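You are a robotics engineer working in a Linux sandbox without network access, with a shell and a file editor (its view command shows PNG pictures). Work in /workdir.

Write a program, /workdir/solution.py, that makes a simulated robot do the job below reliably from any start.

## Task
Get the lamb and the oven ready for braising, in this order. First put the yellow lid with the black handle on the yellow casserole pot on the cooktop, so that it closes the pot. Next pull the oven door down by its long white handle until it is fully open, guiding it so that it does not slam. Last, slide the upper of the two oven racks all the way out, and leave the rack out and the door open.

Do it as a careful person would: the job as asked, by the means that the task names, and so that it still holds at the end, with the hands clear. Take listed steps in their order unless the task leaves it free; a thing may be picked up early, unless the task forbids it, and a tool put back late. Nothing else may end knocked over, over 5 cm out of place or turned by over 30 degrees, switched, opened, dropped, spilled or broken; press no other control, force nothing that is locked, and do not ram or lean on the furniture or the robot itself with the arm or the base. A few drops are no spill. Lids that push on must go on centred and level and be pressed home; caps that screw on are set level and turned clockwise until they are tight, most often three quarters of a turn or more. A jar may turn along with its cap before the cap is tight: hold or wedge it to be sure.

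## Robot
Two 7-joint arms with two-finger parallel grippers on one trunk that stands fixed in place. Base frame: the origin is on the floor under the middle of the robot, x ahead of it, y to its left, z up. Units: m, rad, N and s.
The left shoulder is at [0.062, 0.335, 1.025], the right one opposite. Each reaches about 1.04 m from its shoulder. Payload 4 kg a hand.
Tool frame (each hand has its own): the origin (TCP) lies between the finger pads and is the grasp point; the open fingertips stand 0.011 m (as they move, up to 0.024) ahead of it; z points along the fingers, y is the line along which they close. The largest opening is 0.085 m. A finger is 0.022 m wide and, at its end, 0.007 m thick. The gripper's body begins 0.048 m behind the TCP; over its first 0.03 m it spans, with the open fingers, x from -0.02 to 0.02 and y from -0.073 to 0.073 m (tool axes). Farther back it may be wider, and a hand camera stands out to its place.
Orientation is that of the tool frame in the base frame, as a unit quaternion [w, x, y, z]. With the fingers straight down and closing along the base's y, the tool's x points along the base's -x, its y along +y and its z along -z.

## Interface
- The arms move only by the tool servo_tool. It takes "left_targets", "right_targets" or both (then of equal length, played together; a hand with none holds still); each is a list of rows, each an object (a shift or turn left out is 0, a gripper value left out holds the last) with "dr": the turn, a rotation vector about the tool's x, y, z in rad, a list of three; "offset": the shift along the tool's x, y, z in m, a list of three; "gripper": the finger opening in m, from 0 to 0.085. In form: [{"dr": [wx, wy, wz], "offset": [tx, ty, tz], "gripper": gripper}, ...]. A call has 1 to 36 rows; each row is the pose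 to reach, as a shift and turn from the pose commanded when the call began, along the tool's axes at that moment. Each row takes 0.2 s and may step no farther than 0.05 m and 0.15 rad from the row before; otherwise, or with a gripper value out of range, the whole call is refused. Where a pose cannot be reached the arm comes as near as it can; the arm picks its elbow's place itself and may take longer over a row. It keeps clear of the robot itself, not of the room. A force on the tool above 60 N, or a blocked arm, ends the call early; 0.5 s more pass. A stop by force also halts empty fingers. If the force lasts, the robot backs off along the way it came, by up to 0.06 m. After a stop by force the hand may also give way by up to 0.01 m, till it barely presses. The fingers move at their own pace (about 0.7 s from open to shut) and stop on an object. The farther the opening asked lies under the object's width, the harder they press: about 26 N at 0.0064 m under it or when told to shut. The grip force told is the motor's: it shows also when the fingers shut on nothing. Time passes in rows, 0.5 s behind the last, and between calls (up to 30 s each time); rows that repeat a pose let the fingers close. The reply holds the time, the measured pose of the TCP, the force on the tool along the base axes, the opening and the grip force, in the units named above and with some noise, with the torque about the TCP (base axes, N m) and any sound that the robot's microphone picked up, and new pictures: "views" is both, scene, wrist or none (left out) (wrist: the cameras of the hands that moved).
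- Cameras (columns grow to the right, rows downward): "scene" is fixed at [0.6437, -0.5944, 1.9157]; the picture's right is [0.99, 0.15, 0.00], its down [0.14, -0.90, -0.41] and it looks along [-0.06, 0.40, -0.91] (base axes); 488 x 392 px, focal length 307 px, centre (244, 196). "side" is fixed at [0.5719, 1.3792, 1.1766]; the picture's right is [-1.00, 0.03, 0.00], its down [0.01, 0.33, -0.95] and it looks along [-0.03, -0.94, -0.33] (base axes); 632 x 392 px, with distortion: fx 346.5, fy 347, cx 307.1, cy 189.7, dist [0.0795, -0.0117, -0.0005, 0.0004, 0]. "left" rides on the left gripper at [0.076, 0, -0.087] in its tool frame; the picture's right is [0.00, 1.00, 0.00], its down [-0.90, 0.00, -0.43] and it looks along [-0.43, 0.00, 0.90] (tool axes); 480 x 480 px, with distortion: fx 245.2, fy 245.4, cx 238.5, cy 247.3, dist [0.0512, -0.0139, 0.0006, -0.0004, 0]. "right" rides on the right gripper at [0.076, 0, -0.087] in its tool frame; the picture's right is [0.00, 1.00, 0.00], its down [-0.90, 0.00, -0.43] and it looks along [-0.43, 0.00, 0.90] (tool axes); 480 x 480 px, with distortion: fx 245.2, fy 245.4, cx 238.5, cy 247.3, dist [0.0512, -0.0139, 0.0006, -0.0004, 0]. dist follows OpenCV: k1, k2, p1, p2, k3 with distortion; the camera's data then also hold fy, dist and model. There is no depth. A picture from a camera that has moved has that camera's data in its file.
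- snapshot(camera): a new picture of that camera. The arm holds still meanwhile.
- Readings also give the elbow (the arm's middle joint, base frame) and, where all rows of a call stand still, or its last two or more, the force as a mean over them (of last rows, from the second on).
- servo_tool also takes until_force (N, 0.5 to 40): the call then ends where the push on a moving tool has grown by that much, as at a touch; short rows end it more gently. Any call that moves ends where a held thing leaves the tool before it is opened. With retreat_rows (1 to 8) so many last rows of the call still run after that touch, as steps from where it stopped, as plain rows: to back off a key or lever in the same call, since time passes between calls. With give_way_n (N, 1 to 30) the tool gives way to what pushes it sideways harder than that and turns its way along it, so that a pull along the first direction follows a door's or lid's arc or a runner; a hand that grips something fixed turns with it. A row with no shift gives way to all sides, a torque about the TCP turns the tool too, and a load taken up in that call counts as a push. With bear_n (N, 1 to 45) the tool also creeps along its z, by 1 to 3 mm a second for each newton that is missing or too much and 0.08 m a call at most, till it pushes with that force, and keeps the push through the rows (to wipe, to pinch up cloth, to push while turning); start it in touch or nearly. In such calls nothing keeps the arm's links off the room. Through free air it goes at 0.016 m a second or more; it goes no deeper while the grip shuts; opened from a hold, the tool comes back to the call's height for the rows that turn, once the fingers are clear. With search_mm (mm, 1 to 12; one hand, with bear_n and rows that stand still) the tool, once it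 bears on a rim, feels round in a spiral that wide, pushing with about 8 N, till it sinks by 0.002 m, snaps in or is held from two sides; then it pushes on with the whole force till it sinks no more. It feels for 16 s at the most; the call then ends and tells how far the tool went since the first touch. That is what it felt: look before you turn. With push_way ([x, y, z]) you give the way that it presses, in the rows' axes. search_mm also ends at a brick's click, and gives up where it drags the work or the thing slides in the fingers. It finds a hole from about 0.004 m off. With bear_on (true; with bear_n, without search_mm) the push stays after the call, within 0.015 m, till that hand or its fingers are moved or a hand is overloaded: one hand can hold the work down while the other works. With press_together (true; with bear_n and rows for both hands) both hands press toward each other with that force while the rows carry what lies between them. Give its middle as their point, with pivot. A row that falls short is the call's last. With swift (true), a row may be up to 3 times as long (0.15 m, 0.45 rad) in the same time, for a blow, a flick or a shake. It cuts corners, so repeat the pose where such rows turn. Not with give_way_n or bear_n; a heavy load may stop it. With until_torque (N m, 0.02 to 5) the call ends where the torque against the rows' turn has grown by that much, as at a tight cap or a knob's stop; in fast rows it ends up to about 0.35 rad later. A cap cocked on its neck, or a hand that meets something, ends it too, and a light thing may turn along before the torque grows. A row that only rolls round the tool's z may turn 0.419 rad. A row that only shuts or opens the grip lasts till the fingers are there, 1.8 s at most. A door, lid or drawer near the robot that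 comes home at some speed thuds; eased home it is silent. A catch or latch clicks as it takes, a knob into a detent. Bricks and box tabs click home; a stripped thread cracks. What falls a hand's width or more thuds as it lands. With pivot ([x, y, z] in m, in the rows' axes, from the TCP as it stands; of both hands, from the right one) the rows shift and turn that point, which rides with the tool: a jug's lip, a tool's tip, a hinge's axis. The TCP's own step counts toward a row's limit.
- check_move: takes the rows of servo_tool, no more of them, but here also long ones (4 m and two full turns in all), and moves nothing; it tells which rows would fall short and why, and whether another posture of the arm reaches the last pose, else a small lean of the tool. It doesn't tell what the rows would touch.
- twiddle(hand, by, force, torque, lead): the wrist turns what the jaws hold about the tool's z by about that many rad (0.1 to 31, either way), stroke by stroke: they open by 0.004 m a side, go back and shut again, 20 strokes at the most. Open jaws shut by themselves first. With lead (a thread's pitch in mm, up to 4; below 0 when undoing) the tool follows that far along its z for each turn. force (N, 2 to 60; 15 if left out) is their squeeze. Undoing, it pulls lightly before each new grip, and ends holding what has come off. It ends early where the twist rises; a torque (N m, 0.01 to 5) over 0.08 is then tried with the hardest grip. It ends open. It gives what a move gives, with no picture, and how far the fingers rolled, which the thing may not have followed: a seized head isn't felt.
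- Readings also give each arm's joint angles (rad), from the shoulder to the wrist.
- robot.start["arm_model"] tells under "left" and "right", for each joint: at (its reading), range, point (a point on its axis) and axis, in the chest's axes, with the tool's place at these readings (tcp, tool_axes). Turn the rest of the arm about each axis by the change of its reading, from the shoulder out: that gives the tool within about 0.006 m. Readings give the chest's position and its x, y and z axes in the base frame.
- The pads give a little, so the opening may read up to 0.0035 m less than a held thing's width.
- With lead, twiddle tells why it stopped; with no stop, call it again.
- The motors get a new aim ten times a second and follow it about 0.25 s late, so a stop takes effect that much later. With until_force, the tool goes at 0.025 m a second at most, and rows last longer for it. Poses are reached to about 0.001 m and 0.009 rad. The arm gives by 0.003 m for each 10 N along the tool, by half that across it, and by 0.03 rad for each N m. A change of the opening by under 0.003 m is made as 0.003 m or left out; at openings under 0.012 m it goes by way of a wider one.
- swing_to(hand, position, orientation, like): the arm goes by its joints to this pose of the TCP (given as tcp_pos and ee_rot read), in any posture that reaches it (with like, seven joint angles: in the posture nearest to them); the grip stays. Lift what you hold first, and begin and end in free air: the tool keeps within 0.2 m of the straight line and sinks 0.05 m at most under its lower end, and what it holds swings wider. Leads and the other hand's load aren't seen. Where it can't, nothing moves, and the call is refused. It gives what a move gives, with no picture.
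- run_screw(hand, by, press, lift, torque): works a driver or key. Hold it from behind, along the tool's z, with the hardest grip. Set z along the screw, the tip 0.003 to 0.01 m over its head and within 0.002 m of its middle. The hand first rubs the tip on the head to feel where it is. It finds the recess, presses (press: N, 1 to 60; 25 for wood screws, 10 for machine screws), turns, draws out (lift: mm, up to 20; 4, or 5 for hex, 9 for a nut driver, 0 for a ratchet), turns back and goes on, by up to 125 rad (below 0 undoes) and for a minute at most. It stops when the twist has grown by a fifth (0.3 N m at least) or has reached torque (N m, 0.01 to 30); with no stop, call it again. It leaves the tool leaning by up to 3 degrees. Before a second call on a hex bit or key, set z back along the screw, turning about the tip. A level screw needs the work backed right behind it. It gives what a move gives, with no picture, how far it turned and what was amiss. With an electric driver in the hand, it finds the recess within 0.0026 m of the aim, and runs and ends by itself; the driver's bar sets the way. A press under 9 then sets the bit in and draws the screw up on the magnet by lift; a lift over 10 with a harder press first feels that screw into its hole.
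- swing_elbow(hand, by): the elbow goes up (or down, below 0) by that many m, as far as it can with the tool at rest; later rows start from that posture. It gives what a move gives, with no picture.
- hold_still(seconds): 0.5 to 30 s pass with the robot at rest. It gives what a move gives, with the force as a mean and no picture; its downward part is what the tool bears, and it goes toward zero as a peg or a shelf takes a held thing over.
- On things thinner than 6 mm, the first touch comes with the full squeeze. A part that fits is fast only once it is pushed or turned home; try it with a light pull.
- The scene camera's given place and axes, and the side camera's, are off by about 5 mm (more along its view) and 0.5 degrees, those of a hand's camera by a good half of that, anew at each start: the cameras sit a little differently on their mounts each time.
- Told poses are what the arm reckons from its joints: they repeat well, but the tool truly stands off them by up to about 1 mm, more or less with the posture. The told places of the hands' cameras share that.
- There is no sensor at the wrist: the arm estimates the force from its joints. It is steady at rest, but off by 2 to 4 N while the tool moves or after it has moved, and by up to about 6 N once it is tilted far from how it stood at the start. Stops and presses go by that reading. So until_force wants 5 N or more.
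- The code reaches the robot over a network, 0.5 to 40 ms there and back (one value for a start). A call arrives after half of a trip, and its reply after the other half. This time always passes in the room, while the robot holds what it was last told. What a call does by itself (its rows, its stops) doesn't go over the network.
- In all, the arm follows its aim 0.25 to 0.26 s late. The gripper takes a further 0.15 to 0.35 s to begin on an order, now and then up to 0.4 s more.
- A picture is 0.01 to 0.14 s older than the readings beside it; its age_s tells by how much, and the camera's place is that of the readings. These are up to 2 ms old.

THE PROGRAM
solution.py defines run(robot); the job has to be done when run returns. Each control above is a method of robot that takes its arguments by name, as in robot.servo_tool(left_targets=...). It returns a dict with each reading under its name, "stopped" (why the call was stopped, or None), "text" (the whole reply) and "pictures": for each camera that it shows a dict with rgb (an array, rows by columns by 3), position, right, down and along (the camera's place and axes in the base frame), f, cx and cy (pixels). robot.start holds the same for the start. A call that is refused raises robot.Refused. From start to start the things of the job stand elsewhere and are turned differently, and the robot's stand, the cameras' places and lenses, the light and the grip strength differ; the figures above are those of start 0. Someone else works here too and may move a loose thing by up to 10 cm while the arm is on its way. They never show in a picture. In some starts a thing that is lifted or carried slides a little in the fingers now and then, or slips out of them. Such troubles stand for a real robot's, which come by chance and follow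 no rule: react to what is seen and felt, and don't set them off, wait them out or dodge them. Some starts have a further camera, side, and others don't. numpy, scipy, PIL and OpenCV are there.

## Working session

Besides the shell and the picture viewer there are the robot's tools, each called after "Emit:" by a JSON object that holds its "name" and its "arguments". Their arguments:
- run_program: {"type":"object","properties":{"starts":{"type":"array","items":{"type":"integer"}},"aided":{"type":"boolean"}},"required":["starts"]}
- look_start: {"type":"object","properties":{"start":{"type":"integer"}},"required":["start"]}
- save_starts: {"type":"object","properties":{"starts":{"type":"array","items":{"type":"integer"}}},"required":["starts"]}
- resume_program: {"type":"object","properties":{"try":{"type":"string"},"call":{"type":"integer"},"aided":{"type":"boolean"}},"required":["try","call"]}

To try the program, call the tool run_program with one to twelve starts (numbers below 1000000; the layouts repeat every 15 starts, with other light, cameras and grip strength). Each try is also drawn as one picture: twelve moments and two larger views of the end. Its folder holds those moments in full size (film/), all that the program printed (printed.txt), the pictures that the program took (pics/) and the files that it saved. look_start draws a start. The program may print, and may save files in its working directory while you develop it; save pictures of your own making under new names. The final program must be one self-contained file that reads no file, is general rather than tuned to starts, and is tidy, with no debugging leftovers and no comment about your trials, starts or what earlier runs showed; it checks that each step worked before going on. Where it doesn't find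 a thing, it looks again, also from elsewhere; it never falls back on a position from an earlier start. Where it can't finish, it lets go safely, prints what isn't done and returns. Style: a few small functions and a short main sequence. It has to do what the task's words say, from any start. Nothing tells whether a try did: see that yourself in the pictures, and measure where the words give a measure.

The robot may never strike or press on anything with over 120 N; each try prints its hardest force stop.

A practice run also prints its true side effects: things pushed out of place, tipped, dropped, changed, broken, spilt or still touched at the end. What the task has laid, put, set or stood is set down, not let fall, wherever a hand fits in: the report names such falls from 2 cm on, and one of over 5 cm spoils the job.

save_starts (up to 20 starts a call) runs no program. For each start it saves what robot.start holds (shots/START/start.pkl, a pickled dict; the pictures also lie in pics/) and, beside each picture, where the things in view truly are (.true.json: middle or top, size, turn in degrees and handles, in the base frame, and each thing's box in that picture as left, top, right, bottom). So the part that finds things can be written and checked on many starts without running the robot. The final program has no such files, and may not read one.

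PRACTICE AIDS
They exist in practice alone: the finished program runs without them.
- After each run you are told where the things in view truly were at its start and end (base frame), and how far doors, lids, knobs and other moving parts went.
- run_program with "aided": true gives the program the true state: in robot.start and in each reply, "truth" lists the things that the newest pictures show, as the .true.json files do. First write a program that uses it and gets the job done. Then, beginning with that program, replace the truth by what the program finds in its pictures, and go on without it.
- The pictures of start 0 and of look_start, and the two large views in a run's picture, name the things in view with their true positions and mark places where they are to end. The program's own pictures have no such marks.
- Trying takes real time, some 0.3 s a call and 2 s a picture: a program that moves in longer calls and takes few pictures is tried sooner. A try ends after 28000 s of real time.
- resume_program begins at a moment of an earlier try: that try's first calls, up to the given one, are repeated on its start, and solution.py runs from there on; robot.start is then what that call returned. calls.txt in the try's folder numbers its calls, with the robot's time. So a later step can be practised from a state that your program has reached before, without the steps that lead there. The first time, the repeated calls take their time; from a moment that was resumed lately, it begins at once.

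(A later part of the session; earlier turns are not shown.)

```bash
cd /workdir; ls; ls parts dev; cat parts/p1* parts/p2* parts/p3*
```

```text
build.sh
dev
final.py
parts
pics
runs
shots
solution.py
start0
dev:
L.sh
S.py
T.py
a.png
base.py
c1.py
c2.py
cam.py
dbg.py
e1.py
e10.py
e11.py
e12.py
e13.py
e14.py
e2.py
e3.py
e4.py
e5.py
e6.py
e7.py
e8.py
e9.py
grip.py
k1.py
k2.py
k3.py
k4.py
kin.py
m_left.png
m_right.png
m_scene.png
m_side.png
mont.py
shape.py
srs.py
summ.py
t1.py
t2.py
t3.py
t4.py
t5.py
v1.py
v2.py
x1.py
x2.py

parts:
p1_geometry.py
p2_models.py
p3_vision.py
p4_hand.py
p5_lid.py
p6_oven.py
"""Close the casserole pot, open the oven door and slide the upper rack out.

Poses are 4 x 4 matrices in the base frame, lengths are in metres and angles in degrees.
The right hand puts the lid on while the left one watches; the left hand works the oven.
"""
from collections import namedtuple
from contextlib import suppress

import cv2
import numpy as np
from scipy.ndimage import gaussian_filter1d, maximum_filter
from scipy.spatial.transform import Rotation

X, Y, Z = np.eye(3)
inv, norm = np.linalg.inv, np.linalg.norm


class Failed(Exception):
    """A step could not be finished."""


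# ---------------------------------------------------------------- poses

def shift(x=0.0, y=0.0, z=0.0):
    pose = np.eye(4)
    pose[:3, 3] = x, y, z
    return pose


def turn(rotation_vector):
    pose = np.eye(4)
    pose[:3, :3] = Rotation.from_rotvec(rotation_vector, degrees=True).as_matrix()
    return pose


def place(pose):
    return pose[:3, 3]


def spin(pose):
    return Rotation.from_matrix(pose[:3, :3]).as_rotvec(degrees=True)


def heading(pose):
    return np.degrees(np.arctan2(pose[1, 0], pose[0, 0]))


def tilt(pose):
    return np.degrees(np.arccos(min(pose[2, 2], 1.0)))


def carried(pose, points):
    return points @ pose[:3, :3].T + place(pose)


def lean(angle):
    """The tool leaning from straight down toward +x, its camera on the upper side."""
    return turn(-angle * Y) @ turn(180 * X)


# ---------------------------------------------------------------- what the things look like
# A model has convex parts, each richer in its colour than what lies round it, and patches
# (colour, points that have it, points that lack it) for a first rough search.
# Lid and pot: origin under the middle, x along the handle or the ears.
# Oven: origin on the floor under the middle of the hinge, x along the hinge, y out of the oven.

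Part = namedtuple("Part", "colour points")
Model = namedtuple("Model", "parts patches play")

YELLOW, DARK = np.array([0, 1, -1.0]), np.full(3, -1 / 6)
CLEAR_EDGE = 6                      # change of shade per pixel
FINGER_ROW = 265                    # a hand camera sees its own fingers below this row
SURE, LIKELY, FAINT = 0.7, 0.45, 0.3  # share of an outline needed: the better the guess, the less
CELL = 0.01                         # grid of the rough search

WORKTOP = 0.915
STRAP_HEIGHT = 0.068                # middle of the lid's handle
STRAP_WIDTH = 0.022
FLANGE = 0.004                      # how far the lid reaches into the pot
POT_HEIGHT = 0.110
HINGE_HEIGHT = 0.239
HANDLE = np.array([0, 0.056, 0.506])  # the door's bar, from the hinge
HANDLE_WIDTH = 0.023
DOOR_INSIDE = -0.045                # inner face of the door, from the hinge
DOOR_OPEN = 88
RACK_FRONT = -0.059
RACK_TRAVEL = 0.27
RACK_BAR = 0.008


def oval(length, width, height, power=3.15, count=48):
    angle = np.linspace(0, 2 * np.pi, count, endpoint=False)
    x, y = np.cos(angle), np.sin(angle)
    radius = (abs(x) ** power + abs(y) ** power) ** (-1 / power)
    return np.column_stack([length * radius * x, width * radius * y, np.full(count, height)])


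def lattice(xs, ys, zs):
    return np.array([(x, y, z) for x in xs for y in ys for z in zs], float)


def lid_model():
    dome = np.vstack([oval(0.142 - inset, 0.104 - inset, z) for inset, z in
                      ((0, 0.004), (0.0008, 0.014), (0.0028, 0.024), (0.013, 0.031), (0.04, 0.035))])
    strands = np.array([oval(0.0787 + out, 0.0344 + out, y, 3.5)[:25, [0, 2, 1]] + 0.033 * Z
                        for y, out, _ in oval(0.0115, 0.0045, 0, count=12)])
    strap = [Part(DARK, strands[:, i:j + 1].reshape(-1, 3)) for i, j in ((0, 5), (5, 8), (8, 16), (16, 19), (19, 24))]
    along = np.linspace(-0.06, 0.06, 7)
    patches = [(YELLOW, oval(0.12, 0.085, 0.025, count=20), oval(0.165, 0.125, 0.015, count=20)),
               (DARK, lattice(along, [0], [STRAP_HEIGHT]), lattice(along, [-0.035, 0.035], [STRAP_HEIGHT]))]
    return Model([Part(YELLOW, dome), *strap], patches, np.array([0.03, 0.03, 0.02, 8, 8, 15]))


def pot_model():
    wall = np.vstack([oval(*ring, 3.25) for ring in
                      ((0.110, 0.0785, 0), (0.1193, 0.087, 0.012), (0.124, 0.0907, 0.035), (0.1312, 0.096, 0.095))])
    lip = np.vstack([oval(0.1367, 0.101, z, 3.25) for z in (0.0985, 0.109)])
    ear = np.vstack([lattice([x], [-y, y], [0.09, 0.101]) for x, y in ((0.156, 0.0336), (0.13, 0.053))])
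    patches = [(YELLOW, np.vstack([oval(0.115, 0.08, 0.02, count=16), oval(0.127, 0.092, 0.08, count=16)]),
                np.vstack([oval(0.18, 0.14, z, count=16) for z in (0, 0.12)]))]
    parts = [Part(YELLOW, points) for points in (wall, lip, ear, ear * (-1, 1, 1))]
    return Model(parts, patches, np.array([0.03, 0.03, 0.004, 0.5, 0.5, 15]))


def oven_model():
    window = lattice([-0.24, 0.24], [0.005], [0.378, 0.647])
    across = np.linspace(-0.21, 0.21, 7)
    patches = [(DARK, lattice(across, [0.005], [0.42, 0.6]), lattice(across, [0.005], [0.33, 0.72])),
               (DARK, lattice([-0.21, 0.21], [0.005], [0.42, 0.6]), lattice([-0.27, 0.27], [0.005], [0.42, 0.6])),
               (DARK, lattice(1.5 * across, [-0.03], [WORKTOP]), lattice(1.5 * across, [0.01], [WORKTOP]))]
    return Model([Part(DARK, window)], patches, np.array([0.03, 0.03, 0.004, 0.5, 0.5, 5]))


LID, POT, OVEN = lid_model(), pot_model(), oven_model()


# ---------------------------------------------------------------- seeing

class View:
    """A picture with its camera."""

    def __init__(self, picture, on_hand):
        self.picture = picture
        self.rgb = cv2.GaussianBlur(picture["rgb"].astype(np.float32), (0, 0), 0.7)
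        self.axes = np.column_stack([picture[key] for key in ("right", "down", "along")])
        height, width = self.rgb.shape[:2]
        self.corner = np.array([width - 2, FINGER_ROW if on_hand else height - 2])

    def rays(self, points):
        local = (points - self.picture["position"]) @ self.axes
        return local[..., :2] / np.maximum(local[..., 2:], 0.01)

    def pixels(self, points):
        lens = self.picture
        x, y = np.moveaxis(self.rays(points), -1, 0)
        k1, k2, p1, p2, k3 = lens.get("dist", np.zeros(5))
        r2 = np.minimum(x * x + y * y, 2.5)
        radial = 1 + r2 * (k1 + r2 * (k2 + r2 * k3))
        u = x * radial + 2 * p1 * x * y + p2 * (r2 + 2 * x * x)
        v = y * radial + 2 * p2 * x * y + p1 * (r2 + 2 * y * y)
        return np.stack([lens["cx"] + lens["f"] * u, lens["cy"] + lens.get("fy", lens["f"]) * v], -1) - 0.5

    def shows(self, pixels):
        return np.all((pixels > 1) & (pixels < self.corner), -1)

    def shade(self, pixels, colour):
        """How much of that colour a two-dimensional array of pixels has."""
        grid = pixels.astype(np.float32)
        return cv2.remap(self.rgb, grid, None, cv2.INTER_LINEAR, borderMode=cv2.BORDER_REPLICATE) @ colour


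def hull(view, pose, points):
    rays = view.rays(carried(pose, points)).astype(np.float32)
    order = cv2.convexHull(rays, returnPoints=False)[:, 0]
    return order, rays[order]


def outline(view, model, pose, others):
    """Yield, part by part, the uncovered points of the outline with their outward normals in the picture."""
    for part in model.parts:
        order, _ = hull(view, pose, part.points)
        loop = part.points[np.append(order, order[0])]
        run = np.append(0, np.cumsum(norm(np.diff(view.pixels(carried(pose, loop)), axis=0), axis=1)))
        at = np.linspace(0, run[-1], int(np.clip(run[-1] / 5, 4, 120)), endpoint=False) + 0.3
        points, ahead = (np.column_stack([np.interp(at + step, run, c) for c in loop.T]) for step in (0, 0.3))
        way = view.pixels(carried(pose, ahead)) - view.pixels(carried(pose, points))
        normals = way[:, ::-1] * (1, -1) / (norm(way, axis=1, keepdims=True) + 1e-9)
        rays = view.rays(carried(pose, points)) + 0.004 * normals
        free = np.ones(len(points), bool)
        for thing, where in [(model, pose), *others]:
            for cover in thing.parts:
                if cover is not part and cover.colour is part.colour:
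                    polygon = hull(view, where, cover.points)[1]
                    free &= [cv2.pointPolygonTest(polygon, tuple(ray), False) < 0 for ray in rays]
        if free.any():
            yield part.colour, points[free], normals[free]


def edges(view, model, pose, others, reach):
    """Model points, normals, the nearby edge's place along each normal, and a weight (NaN: out of sight)."""
    steps = np.arange(-reach - 3, reach + 3.1, 0.5)
    found = []
    for colour, points, normals in outline(view, model, pose, others):
        pixels = view.pixels(carried(pose, points))
        profile = view.shade(pixels[:, None] + steps[:, None] * normals[:, None], colour)
        fall = -2 * gaussian_filter1d(profile, 1.5, axis=1, order=1)
        best = np.argmax((fall * np.exp(-0.5 * (steps / reach) ** 2))[:, 6:-6], axis=1) + 6
        before, peak, after = (fall[np.arange(len(best)), best + k] for k in (-1, 0, 1))
        offset = steps[best] + np.clip(0.25 * (after - before) / np.maximum(2 * peak - before - after, 1e-6), -0.5, 0.5)
        weight = np.where(view.shows(pixels), np.clip(peak / CLEAR_EDGE - 0.3, 0, 1), np.nan)
        found.append((points, normals, np.sum(pixels * normals, 1) + offset, weight))
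    return [np.concatenate(column) for column in zip(*found)]


def fit(view, model, guess, others=(), play=None, reaches=(16, 12, 8, 6, 4, 3, 3)):
    """Fit the model's outline to the picture; play is how far it may shift and turn in its own axes.

    Returns the pose and the share of the outline that the picture bears out.
    """
    play = model.play if play is None else np.array(play)

    def posed(change):
        return guess @ shift(*(change * play)[:3]) @ turn((change * play)[3:])

    def misses(change):
        return np.sum(view.pixels(carried(posed(change), points)) * normals, 1) - targets

    change = np.zeros(6)
    for reach in reaches:
        points, normals, targets, weight = edges(view, model, posed(change), others, reach)
        for _ in range(3):
            miss = misses(change)
            slope = np.column_stack([(misses(change + 0.01 * e) - miss) / 0.01 for e in np.eye(6)])
            trust = np.nan_to_num(weight) / (1 + (4 * miss / reach) ** 2) * (1.5 / reach) ** 2
            change -= np.linalg.solve(slope.T * trust @ slope + np.eye(6), slope.T * trust @ miss + change)
    in_sight = max(np.isfinite(weight).sum(), 0.4 * len(weight))
    return posed(change), np.sum((weight > 0.3) & (abs(misses(change)) < 1.3)) / in_sight


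def candidates(view, model, around, reach, headings, count=4):
    """The upright poses near a point at which the model's patches of colour suit the picture best."""
    pad = int(max(norm(points[:, :2], axis=1).max() for pair in model.patches for points in pair[1:]) / CELL) + 1
    size = 2 * int(reach / CELL) + 1
    ticks = (np.arange(size + 2 * pad) - size // 2 - pad) * CELL
    grid = around + ticks[:, None, None] * X + ticks[None, :, None] * Y

    def mean_shade(colour, points):
        total = np.zeros((2, len(headings), size, size), np.float32)
        for height in np.unique(points[:, 2]):
            pixels = view.pixels(grid + height * Z)
            layer = np.float32(view.shows(pixels) * [view.shade(pixels, colour), np.ones(grid.shape[:2])])
            for k, angle in enumerate(headings):
                cells = carried(turn(angle * Z), points[points[:, 2] == height])[:, :2] / CELL
                for i, j in np.rint(cells).astype(int) + pad:
                    total[:, k] += layer[:, i:i + size, j:j + size]
        return total[0] / np.maximum(total[1], 1), total[1] / len(points)

    score = 1.0
    for colour, inside, outside in model.patches:
        (inner, inner_seen), (outer, outer_seen) = mean_shade(colour, inside), mean_shade(colour, outside)
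        score = score * np.maximum(inner - outer, 0) * np.minimum(2 * np.minimum(inner_seen, outer_seen), 1) ** 2
    peaks = np.argwhere((score == maximum_filter(score, 5)) & (score > 0))
    peaks = sorted(peaks, key=lambda peak: -score[tuple(peak)])[:count]
    return [shift(*grid[i + pad, j + pad]) @ turn(headings[k] * Z) for k, i, j in peaks]


def search(view, model, around, reach, headings, others=()):
    """The best fit among the candidates, or None if the picture bears out too little of it."""
    return best_of(view, model, candidates(view, model, around, reach, headings), others, SURE)


def best_of(view, model, guesses, others, least, play=None):
    pose, share = max((fit(view, model, guess, others, play) for guess in guesses),
                      key=lambda result: result[1], default=(None, 0))
    return pose if share >= least else None


def locate(view, model, guess, others=(), play=None):
    """Find a thing again, at the guess or shifted on its support; None if it is not there."""
    headings = heading(guess) + np.arange(-60, 61, 10)
    guesses = [guess, *candidates(view, model, place(guess), 0.15, headings)]
    return best_of(view, model, guesses, others, LIKELY, play)


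def upright(pose, height):
    return shift(*place(pose)[:2], height) @ turn(heading(pose) * Z)


def facing(pose, angle):
    """Of a lid's or pot's two ends, put the one nearer to that heading in front."""
    return pose if np.cos(np.radians(heading(pose) - angle)) >= 0 else pose @ turn(180 * Z)


def alike(pose, other, distance, angle):
    change = inv(pose) @ other
    return norm(place(change)) < distance and norm(spin(change)) < angle
```

```bash
cd /workdir; cat parts/p4* parts/p5*
```

```text
# ---------------------------------------------------------------- moving

class Hand:
    """One arm with its gripper and camera."""

    def __init__(self, robot, side):
        self.robot, self.side = robot, side
        self.read(robot.start)
        self.aim = self.pose
        self.camera_error = 0.0

    def read(self, reply):
        rotation = Rotation.from_quat(np.roll(reply[self.side + "_ee_rot"], -1))
        self.pose = shift(*reply[self.side + "_tcp_pos"]) @ turn(rotation.as_rotvec(degrees=True))
        self.opening = reply[self.side + "_opening"]
        self.joints = reply[self.side + "_joint angles"]

    def call(self, control, **arguments):
        try:
            reply = control(**arguments)
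        except self.robot.Refused as refusal:
            raise Failed(f"the {self.side} arm refused a move: {refusal}") from None
        self.read(reply)
        return reply["stopped"]

    def follow(self, path, **options):
        """Go through (pose, opening or None) rows; True if until_force ended the move at a touch."""
        for first in range(0, len(path), 36):
            rows, start = [], inv(self.aim)
            for pose, opening in path[first:first + 36]:
                step = start @ pose
                rows.append({"offset": place(step).tolist(), "dr": np.radians(spin(step)).tolist()})
                if opening is not None:
                    rows[-1]["gripper"] = float(opening)
            stopped = self.call(self.robot.servo_tool, **{self.side + "_targets": rows}, **options)
            short = not alike(self.pose, pose, 0.025, 10)
            self.aim = self.pose if stopped or short else pose
            if stopped and "as was asked" in stopped:
                return True
            if stopped or short:
                raise Failed(stopped or f"the {self.side} hand fell short of a pose")
        return False

    def move(self, *poses, step=0.04, opening=None, **options):
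        """Go in straight lines through the poses, by at most step per row."""
        path, start = [], self.aim
        for pose in poses:
            way, rotation = place(pose) - place(start), spin(inv(start) @ pose)
            rows = int(max(norm(way) / step, norm(rotation) / min(7, 250 * step))) + 1
            path += [(shift(*way * k / rows) @ start @ turn(rotation * k / rows), opening) for k in range(1, rows + 1)]
            start = pose
        return self.follow(path, **options)

    def swing(self, pose, posture):
        quaternion = np.roll(Rotation.from_matrix(pose[:3, :3]).as_quat(), 1)
        stopped = self.call(self.robot.swing_to, hand=self.side, position=place(pose).tolist(),
                            orientation=quaternion.tolist(), like=posture)
        self.aim = self.pose
        if stopped:
            raise Failed(stopped)

    def holds(self, width):
        return abs(self.opening - width) < 0.004

    def pinch(self, width):
        self.follow([(self.aim, 0)])
        if not self.holds(width):
            raise Failed(f"the {self.side} fingers shut to {self.opening:.3f} m, not to {width} m")

    def release(self, opening=0.085):
        self.follow([(self.aim, opening)])
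        self.aim = self.pose

    def look(self, camera=None):
        camera = camera or self.side
        picture = dict(self.robot.snapshot(camera=camera)["pictures"][camera])
        if camera == self.side:
            picture["position"] = picture["position"] + self.camera_error * np.array(picture["along"])
        return View(picture, camera == self.side)


# ---------------------------------------------------------------- finding the oven and the pot

SURVEY_POSTURE = [-0.7, 0.1, -0.3, 1.7, -0.8, 0.9, 1.2]


def before_oven(oven, along, out, height, angle):
    """The tool in front of the oven, leaning toward it."""
    return oven @ shift(along, out, height) @ turn(-90 * Z) @ lean(angle)


def find_oven(left):
    """Look round from above the worktop, then measure the oven from straight in front."""
    for bearing in (-30, 0, -55, 30):
        left.swing(shift(0.55, 0.33, 1.17) @ turn(bearing * Z) @ lean(48), SURVEY_POSTURE)
        oven = search(left.look(), OVEN, 0.75 * X, 0.55, np.arange(0, 180, 4))
        if oven is None:
            continue
        left.move(before_oven(oven, 0, 0.38, 0.95, 58))
        oven = search(left.look(), OVEN, place(oven) * (1, 1, 0), 0.3, heading(oven) + np.arange(-12, 13, 4))
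        left.move(shift(z=0.22) @ left.aim)
        if oven is not None:
            window = shift(z=0.5)
            return upright(oven @ window, 0)
    raise Failed("the oven was not found")


def find_pot(left, oven):
    """Find the pot on the cooktop and leave the left camera watching its long side."""
    for along, height in ((0, 1.15), (-0.15, 1.2), (0.15, 1.1)):
        left.move(before_oven(oven, along, 0.12, height, 72))
        pot = search(left.look(), POT, carried(oven, np.array([0, -0.25, WORKTOP])), 0.35, np.arange(0, 180, 10))
        if pot is not None:
            pot = facing(upright(pot, WORKTOP), 0)
            left.move(pot @ shift(-0.04, 0.36, 0.175) @ turn(-90 * Z) @ lean(76))
            return pot
    raise Failed("the pot was not found")


# ---------------------------------------------------------------- the lid
# The cooktop lies at the end of the right arm's reach. So the lid is first stood beside it,
# then taken with a slanting hand, laid on the near rim and slid on. It slides askew, which
# keeps it level on its flange, and drops in when it is turned straight over the middle.

TOP_GRASP = shift(z=STRAP_HEIGHT) @ lean(0)
SLANT_GRASP = shift(-0.024, 0, STRAP_HEIGHT + 0.001) @ lean(60)  # the lid hangs level from the fingertips
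RIGHT_SHOULDER = np.array([0.062, -0.335])
TOP_REACH = 0.6                     # how far from the shoulder a lid can be taken from above
BESIDE_COOKTOP = np.array([-0.55, -0.17, WORKTOP])
ASKEW = -10
SHORT = 0.009                       # a lid this far short of the middle cannot be stirred in
ON_SUPPORT = (0.03, 0.03, 0.003, 0.5, 0.5, 15)
IN_HAND = (0.01, 0.006, 0.01, 1, 4, 2)


def find_lid(right, pot, stand):
    """Search the worktop and the top of the pot from one place after another, the nearest first."""
    lookouts = [stand @ shift(*aside, 0.3) @ lean(15) for aside in ((0, 0), (-0.2, 0), (-0.1, 0.15), (-0.15, -0.15))]
    lookouts.append(over_pot(pot) @ SLANT_GRASP @ shift(z=-0.2))
    for lookout in sorted(lookouts, key=lambda pose: norm(place(pose) - place(right.aim))):
        right.move(lookout)
        for camera in ("right", "scene"):
            view = right.look(camera)
            guesses = [guess for height in (0, POT_HEIGHT / 2, POT_HEIGHT) for guess in
                       candidates(view, LID, place(stand) + height * Z, 0.5, np.arange(0, 180, 10), 2)]
            lid = best_of(view, LID, [over_pot(pot, twist=0), *guesses], [(POT, pot)], SURE)
            if lid is None:
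                continue
            if camera == "right":  # the worktop's height shows how far the camera is off along its view
                right.camera_error += place(at_rest(lid) - lid)[2] / view.picture["along"][2]
            return at_rest(facing(lid, heading(stand)))
    raise Failed("the lid was not found")


def at_rest(lid):
    """Level the pose of a lid that lies flat on the worktop."""
    return upright(lid, WORKTOP) if abs(place(lid)[2] - WORKTOP) < 0.016 and tilt(lid) < 2.5 else lid


def take_lid(right, lid, pot, grasp):
    """Close in on the handle, looking again at each distance till the lid is where it was last seen."""
    for distance in (0.1, 0.04):
        for _ in range(6):
            right.move(lid @ grasp @ shift(z=-distance), opening=0.085)
            seen = locate(right.look(), LID, lid, [(POT, pot)], ON_SUPPORT)
            if seen is None:
                raise Failed("the lid is no longer where it was")
            lid, before = at_rest(seen), lid
            if alike(lid, before, 0.006, 3):
                break
    if right.move(lid @ grasp, step=0.02, until_force=12):
        raise Failed("the hand met something on its way to the lid's handle")
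    right.pinch(STRAP_WIDTH)


def set_down(right, pot, stand):
    """Lower a held lid onto the pot if it is well over it, else beside the cooktop; draw the hand back."""
    with suppress(Failed):
        if right.holds(STRAP_WIDTH):
            aside = (place(stand) - place(right.aim)) * (1, 1, 0)
            if norm(place(inv(pot) @ right.aim)[:2]) > 0.13 and norm(aside) > 0.06:
                right.move(shift(*aside) @ right.aim)
            right.move(shift(z=WORKTOP + 0.045 - place(right.aim)[2]) @ right.aim, step=0.005, until_force=9)
    right.release()
    with suppress(Failed):
        right.move(shift(z=0.02) @ right.aim @ shift(z=-0.06))


def stand_lid(right, lid, pot, stand):
    """Carry the lid, low over the worktop, to where the slanting hand can take it."""
    far = norm(place(lid)[:2] - RIGHT_SHOULDER) > TOP_REACH and abs(heading(inv(stand) @ lid)) < 45
    grasp = SLANT_GRASP if far else TOP_GRASP
    take_lid(right, lid, pot, grasp)
    right.move(shift(z=0.025) @ right.aim, step=0.012)
    right.move(upright(stand, place(lid)[2] + 0.025) @ grasp, step=0.03)


def over_pot(pot, along=0.0, across=0.0, above=0.0, twist=ASKEW):
    """A pose of the lid, from riding on the middle of the rim."""
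    return pot @ shift(along, across, POT_HEIGHT + above) @ turn(twist * Z)


def watch(left, lid, pot):
    """The lid and the pot as the left camera sees them, both in one picture."""
    view = left.look()
    pot = locate(view, POT, pot, [(LID, lid)])
    if pot is None:
        raise Failed("the pot is no longer in sight")
    return best_of(view, LID, [lid], [(POT, pot)], FAINT, IN_HAND), upright(pot, place(pot)[2])


class HeldLid:
    """The lid in the slanting right hand, steered by what the left camera sees of it and the pot."""

    def __init__(self, left, right, pot):
        self.left, self.right, self.pot = left, right, pot
        self.look()

    def look(self):
        ideal = self.right.pose @ inv(SLANT_GRASP)
        seen, self.pot = watch(self.left, ideal, self.pot)
        lid = ideal if seen is None else seen
        self.offset = inv(self.pot) @ lid
        self.aim = shift(*(ideal - lid)[:3] @ (0, 0, STRAP_HEIGHT, 1)) @ self.pot

    def move(self, *stations, step=0.01):
        self.right.move(*(over_pot(self.aim, *station) @ SLANT_GRASP for station in stations), step=step)

    def slide_on(self):
        self.move((-0.19, 0, 0.033), step=0.03)
        self.look()
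        self.move((-0.14, 0, 0.013), (-0.03, 0, 0.013), (-0.03, 0, 0.006))
        self.look()
        self.move((-0.011, 0, 0.006))

    def seat(self):
        """Turn it straight over the middle and stir it till the hand feels it drop in."""
        riding, low = place(self.right.pose)[2], -FLANGE / 2
        self.move((0, 0, 0.002, 0), (0, 0, low, 0), step=0.006)
        for radius in (0.003, 0.005, 0.007):
            if riding - place(self.right.pose)[2] > 0.7 * FLANGE:
                return
            self.look()
            if place(self.offset)[0] < -SHORT:
                raise Failed("the lid caught on the far rim")
            circle = [(1.3 * radius * np.cos(a), radius * np.sin(a), low, 0) for a in np.linspace(0, 2 * np.pi, 13)]
            self.move(*circle, (0, 0, low, 0))


def closes(lid, pot):
    offset = inv(over_pot(pot, above=-FLANGE, twist=0)) @ lid
    return np.all(abs(place(offset)) < (0.006, 0.008, 0.007)) and norm(spin(offset)) < 4


def advance_lid(left, right, lid, pot, stand):
    """Take the lid one stage on from where it lies; it is still in the hand afterwards."""
    on_pot = place(lid)[2] > WORKTOP + POT_HEIGHT - 0.02
    if not on_pot and not alike(lid, stand, 0.03, 10):
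        return stand_lid(right, lid, pot, stand)
    take_lid(right, lid, pot, SLANT_GRASP)
    if not on_pot:
        right.move(shift(z=POT_HEIGHT + 0.035) @ right.aim, step=0.025)
    held = HeldLid(left, right, pot)
    if place(held.aim)[2] > WORKTOP + 0.01 or tilt(held.offset) > 8 and not on_pot:
        raise Failed("the lid has slid too far in the fingers")
    if place(held.offset)[0] < -SHORT:
        held.slide_on()
    held.seat()


def close_pot(left, right, oven):
    pot = find_pot(left, oven)
    stand = shift(*carried(oven, BESIDE_COOKTOP)) @ turn((heading(pot) + ASKEW) * Z)
    right.move(right.aim @ turn(np.degrees(right.joints[6]) * Z))
    for _ in range(30):
        lid = find_lid(right, pot, stand)
        seen, pot = watch(left, lid, pot)
        if seen is not None and closes(seen, pot):
            return
        try:
            advance_lid(left, right, lid, pot, stand)
        except Failed as trouble:
            print(f"Starting over with the lid: {trouble}")
        set_down(right, pot, stand)
    raise Failed("the lid would not go on")
```

```bash
cd /workdir; cat parts/p6*; cat dev/dbg.py; cat dev/L.sh dev/S.py build.sh
```

```text
# ---------------------------------------------------------------- the door
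# Rows: door angle, the tool's pitch, swivel and roll, the opening, how far past the bar the
# fingertips reach, and the steps taken to get there. The bar is pinched up to 58 degrees. From
# there on the door sinks by its own weight, and the hand turns so that the bar rests on the
# fingers, as low as the arm can go.

PINCHED = [(0, 45, 0, 0, 0.023, 0.021, 0), (30, 60, 0, 0, 0.023, 0.021, 20), (58, 74, 0, 0, 0.023, 0.021, 19)]
CRADLED = [PINCHED[-1], (58, 74, 0, 0, 0.033, 0.019, 3), (58, 74, 12, 25, 0.05, 0.019, 6),
           (58, 72, 22, 45, 0.07, 0.019, 5), (58, 70, 30, 60, 0.085, 0.019, 5), (58, 66, 30, 90, 0.085, 0.019, 6),
           (62, 60, 0, 90, 0.085, 0.017, 8), (70, 50, 0, 90, 0.02, 0.017, 8), (78, 44, 0, 90, 0.02, 0.015, 8),
           (82, 40, 0, 90, 0.02, 0.015, 6)]
DOOR_POSTURE = [0.2, 1.07, 0.0, 1.5, -1.9, 0.5, -2.4]


def door_at(oven, angle):
    return oven @ shift(z=HINGE_HEIGHT) @ turn(-angle * X)


def fingertip(opening):
    """How far the fingertips stand ahead of the TCP."""
    return np.sqrt(0.05715 ** 2 - (opening / 2 - 0.005) ** 2) - 0.033


def on_handle(oven, angle, pitch, swivel, roll, opening, depth):
    """The tool with its lower finger against the door's bar."""
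    twist = turn(swivel * Y) @ turn(roll * Z)
    tip = carried(twist, lattice([-0.011, 0.011], [opening / 2, opening / 2 + 0.007], [fingertip(opening)]))
    bar = door_at(oven, angle) @ shift(*HANDLE) @ turn((angle - pitch) * X) @ turn(180 * Y)
    return bar @ shift(0.03, HANDLE_WIDTH / 2 - tip[:, 1].min(), depth - tip[::2, 2].mean()) @ twist


def between(rows):
    return [key for a, b in zip(rows, rows[1:]) for key in np.linspace(a[:6], b[:6], b[6] + 1)[1:]]


def door_angle(left, oven):
    """How far the door stands open, by its window; None if it is too far open to show it."""
    left.move(before_oven(oven, 0, 0.55, 0.95, 50))
    view, still = left.look(), (0.008, 0.006, 0.004, 1.5, 0.5, 0.5)
    guesses = [door_at(oven, angle) @ shift(z=-HINGE_HEIGHT) for angle in range(0, 55, 3)]
    door = best_of(view, OVEN, guesses, (), SURE, still)
    return None if door is None else tilt(door)


def pull_door(left, oven, angle):
    keys = [PINCHED[0][:6], *between(PINCHED)]
    path = [on_handle(oven, *key) for key in keys if key[0] >= angle - 0.75]
    left.swing(path[0] @ shift(z=-0.25), DOOR_POSTURE)
    left.move(path[0] @ shift(z=-0.06), opening=0.05)
    if left.move(path[0], step=0.02, until_force=12):
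        raise Failed("the hand met something on its way to the door's handle")
    left.pinch(HANDLE_WIDTH)
    left.follow([(pose, None) for pose in path[1:]])
    if not left.holds(HANDLE_WIDTH):
        raise Failed("the door's handle left the fingers")
    left.follow([(on_handle(oven, *key), key[4]) for key in between(CRADLED)])
    left.move(shift(*0.07 * oven[:3, 1] + 0.014 * Z) @ left.aim, step=0.003)


def ease_door_home(left, oven):
    """The handle is now out of reach under the door: press its edge down to the stop; return the angle felt."""
    def tool(angle, radius):
        pose = on_handle(oven, *CRADLED[-1][:6])
        pose[:3, 3] = carried(door_at(oven, angle), np.array([-0.03, DOOR_INSIDE, radius]))
        return pose @ shift(z=-fingertip(0.02))

    left.move(tool(76, 0.62), tool(76, 0.53), opening=0.02)
    touched = left.move(tool(84, 0.53), tool(92, 0.53), step=0.005, until_force=10)
    _, out, up = place(inv(door_at(oven, 0)) @ left.pose @ shift(z=fingertip(0.02)))
    left.move(shift(z=0.15) @ left.aim)
    return np.degrees(np.arctan2(out, up) - np.arctan2(DOOR_INSIDE, 0.53)) if touched else 0


def open_door(left, oven):
    angle = 0
    left.move(before_oven(oven, 0, 0.38, 1.15, 58))
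    for _ in range(3):
        try:
            if angle is not None:
                pull_door(left, oven, angle)
            if abs(ease_door_home(left, oven) - DOOR_OPEN) < 2.5:
                return
        except Failed as trouble:
            print(f"Starting over with the door: {trouble}")
            back_off(left)
        angle = door_angle(left, oven)
    raise Failed("the door did not come fully open")


def back_off(hand):
    hand.release(0.05)
    hand.move(hand.aim @ shift(z=-0.08), step=0.02)


# ---------------------------------------------------------------- the rack

def at_rack(oven, out, height, angle=90):
    """The tool pointing into the oven, its fingers one over the other."""
    return before_oven(oven, -0.1, out, height, angle) @ turn(90 * Z)


def find_upper_rack(left, oven, front):
    """The height of the upper of the bright bars that two views both put at the front of the cavity."""
    heights, across = np.arange(0.3, 0.73, 0.001), np.linspace(-0.25, -0.05, 40)
    points = carried(oven, lattice(across, [front], heights)).reshape(len(across), -1, 3)
    bars = np.inf
    for height in (0.68, 0.58):
        left.move(at_rack(oven, front + 0.33, height, 73), opening=0.085)
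        view = left.look()
        bright = view.shade(view.pixels(points), -DARK)
        ridge = np.median(bright - np.maximum(np.roll(bright, 12, 1), np.roll(bright, -12, 1)), axis=0)
        bars = np.minimum(bars, gaussian_filter1d(ridge, 2))
    found = heights[(bars == maximum_filter(bars, 60)) & (bars > max(0.3 * bars.max(), 5))]
    if len(found) == 0 or found[-1] < heights.mean():
        raise Failed("the upper rack was not found")
    return found[-1]


def pull_rack(left, oven):
    front = RACK_FRONT
    for _ in range(3):
        try:
            height = find_upper_rack(left, oven, front)
            left.move(at_rack(oven, front + 0.07, height), opening=0.05)
            if left.move(at_rack(oven, front, height), step=0.02, until_force=12):
                raise Failed("the hand met something on its way to the rack")
            left.pinch(RACK_BAR)
            stop = left.move(at_rack(oven, RACK_FRONT + RACK_TRAVEL + 0.03, height), step=0.005, until_force=20)
            if left.holds(RACK_BAR):
                front = place(inv(oven) @ left.pose)[1]
            if stop and front > RACK_FRONT + RACK_TRAVEL - 0.01:
                left.move(left.aim @ shift(z=-0.003))
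                back_off(left)
                return
        except Failed as trouble:
            print(f"Starting over with the rack: {trouble}")
        back_off(left)
    raise Failed("the rack did not come all the way out")


# ---------------------------------------------------------------- the job

def run(robot):
    left, right = Hand(robot, "left"), Hand(robot, "right")
    to_do = ["lid on the pot", "oven door open", "upper rack out"]
    try:
        oven = find_oven(left)
        close_pot(left, right, oven)
        to_do.pop(0)
        open_door(left, oven)
        to_do.pop(0)
        pull_rack(left, oven)
        to_do.pop(0)
        left.move(shift(z=0.2) @ left.aim)
        print("Done: the pot is closed, the door is open and the upper rack is out.")
    except Failed as trouble:
        print(f"Stopped: {trouble}. Not done: {', '.join(to_do) or 'nothing'}.")

# ---- development logging only
import pickle as _pk, inspect as _in
np.set_printoptions(precision=4,suppress=True,linewidth=220)
_SH=[]; _LOG=open('log.txt','w')
def _log(*a): print(*a,file=_LOG,flush=True)
def _who(): return next((f'{f.function}' for f in _in.stack(0)[2:] if f.function not in ('move','follow','call','look','_call','_look','pinch','release','swing','best_of','<genexpr>','_fit','search','locate','_best','watch','__init__','_hl')),'')
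_oc=Hand.call
def _call(self,control,**a):
    try: reply=control(**a)
    except self.robot.Refused as r:
        _log('REFUSED',_who(),r); raise Failed(f"refused {r}") from None
    self.read(reply); s=self.side
    _log(f"{reply['time_s']:6.1f} {s[0]} {_who():22s} p={place(self.pose)} F={np.array(reply[s+'_contact_force'])} op={self.opening} q={np.round(self.joints,2)}",(reply['stopped'] or '')[:90],*[l[:100] for l in reply['text'].split('\n') if l.startswith(('sound',s+' hand'))])
    return reply['stopped']
Hand.call=_call
def _look(self,camera=None):
    camera=camera or self.side; r=self.robot.snapshot(camera=camera); tr=r.get('truth'); tr=tr['things'] if isinstance(tr,dict) else tr
    _SH.append(dict(tag=_who(),cam=camera,pic=r['pictures'][camera],truth=tr,pose=self.pose)); _pk.dump(_SH,open('shots.pkl','wb'))
    _log('   LOOK',len(_SH)-1,camera,_who(),*[f"{t['name'][-4:]} {t['centre']} {t.get('yaw','')} {t.get('tilt','')} {t.get('now','')}" for t in tr or [] if t['name'] in ('casserole lid','casserole pot','oven door','upper oven rack')])
    p=dict(r['pictures'][camera])
    if camera==self.side: p['position']=p['position']+self.camera_error*np.array(p['along'])
    _SH[-1]['err']=self.camera_error
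    return View(p,camera!='scene')
Hand.look=_look
_nm={id(LID):'lid',id(POT):'pot',id(OVEN):'oven'}
def best_of(view, model, guesses, others, least, play=None):
    R=sorted((fit(view, model, guess, others, play) for guess in guesses),key=lambda r:-r[1])
    if R: _log('      ',_nm[id(model)],place(R[0][0]),'%.1f %.1f'%(heading(R[0][0]),tilt(R[0][0])),np.round([r[1] for r in R],2),least)
    return R[0][0] if R and R[0][1]>=least else None

_ohl=HeldLid.look
def _hl(self):
    _ohl(self); _log('      HELD off',np.round(1000*(place(self.offset)-POT_HEIGHT*Z),1),np.round(spin(self.offset),1),'aim-pot',np.round(1000*(place(self.aim)-place(self.pot)),1),'aimz %.1f'%(1000*(place(self.aim)[2]-WORKTOP)))
HeldLid.look=_hl
#!/bin/bash
# usage: L.sh rundir [width]
sed -E 's/  +/ /g; s/ pot \[[^]]*\] -150.0 0//; s/ door \[[^]]*\]/ door/; s/\[ /[/g; s/ \]/]/g; s/stopped in row ([0-9]+) \([a-z]+ hand\): /STOP\1 /; s/the force on the tool changed by as much as was asked;?/touch/' /workdir/runs/$1/log.txt | cut -c1-${2:-170}
exec(open('/workdir/dev/T.py').read())
import re
for d in sorted(sum((glob.glob('/workdir/runs/'+p) for p in sys.argv[1:]),[]),key=lambda d:(d.split('_')[0],int(d.split('start')[-1]))):
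    log=open(d+'/log.txt').read().split('\n'); out=[]; tr=''
    for l in log:
        m=re.match(r'\s*([\d.]+) (\w) (\w+)\s+p=\[([^\]]*)\] F=\[([^\]]*)\] op=([\d.]+) q=\[([^\]]*)\](.*)',l)
        if m:
            p,F,q=(np.array(m[k].split(),float) for k in (4,5,7))
            if m[3] in('slide_on','seat') and p[0]>0.83: out.append('%s z%.1f F%.0f/%.0f q%.2f'%(m[3][:2],(p[2]-1.09)*1000,norm(F[:2]),F[2],q[3]))
            if re.search('sound|reach|limit|blocked|left the',m[8]): out.append('!!'+m[3]+m[8][:70].replace('stopped in row','').replace('(right hand): the held thing',''))
        m=re.search(r'LOOK.* lid \[([^\]]*)\] (\S+) (\S+) .*pot \[([^\]]*)\]',l)
        if m:
            e=carried(turn(-30*Z),np.array(m[1].split(','),float)-np.array(m[4].split(','),float))*1000-[0,0,92]; tr='%.0f,%.0f,%.0f,t%s'%(*e,m[3])
        m=re.search(r'HELD off \[([^\]]*)\] \[([^\]]*)\].*aimz (\S+)',l)
        if m: out.append('[%s ~ %.0f,%.0f,%.0f,t%.0f a%s]'%(tr,*np.array(m[1].split(),float),float(m[2].split()[1]),m[3]))
    print(d.split('/')[-1],' '.join(out)[:900])
#!/bin/bash
cd /workdir; cat parts/p*.py > final.py
if [ "$1" = dbg ]; then cat final.py dev/dbg.py $2 > solution.py; else cp final.py solution.py; fi
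python3 -c "import ast;ast.parse(open('solution.py').read())"; wc -l final.py
```

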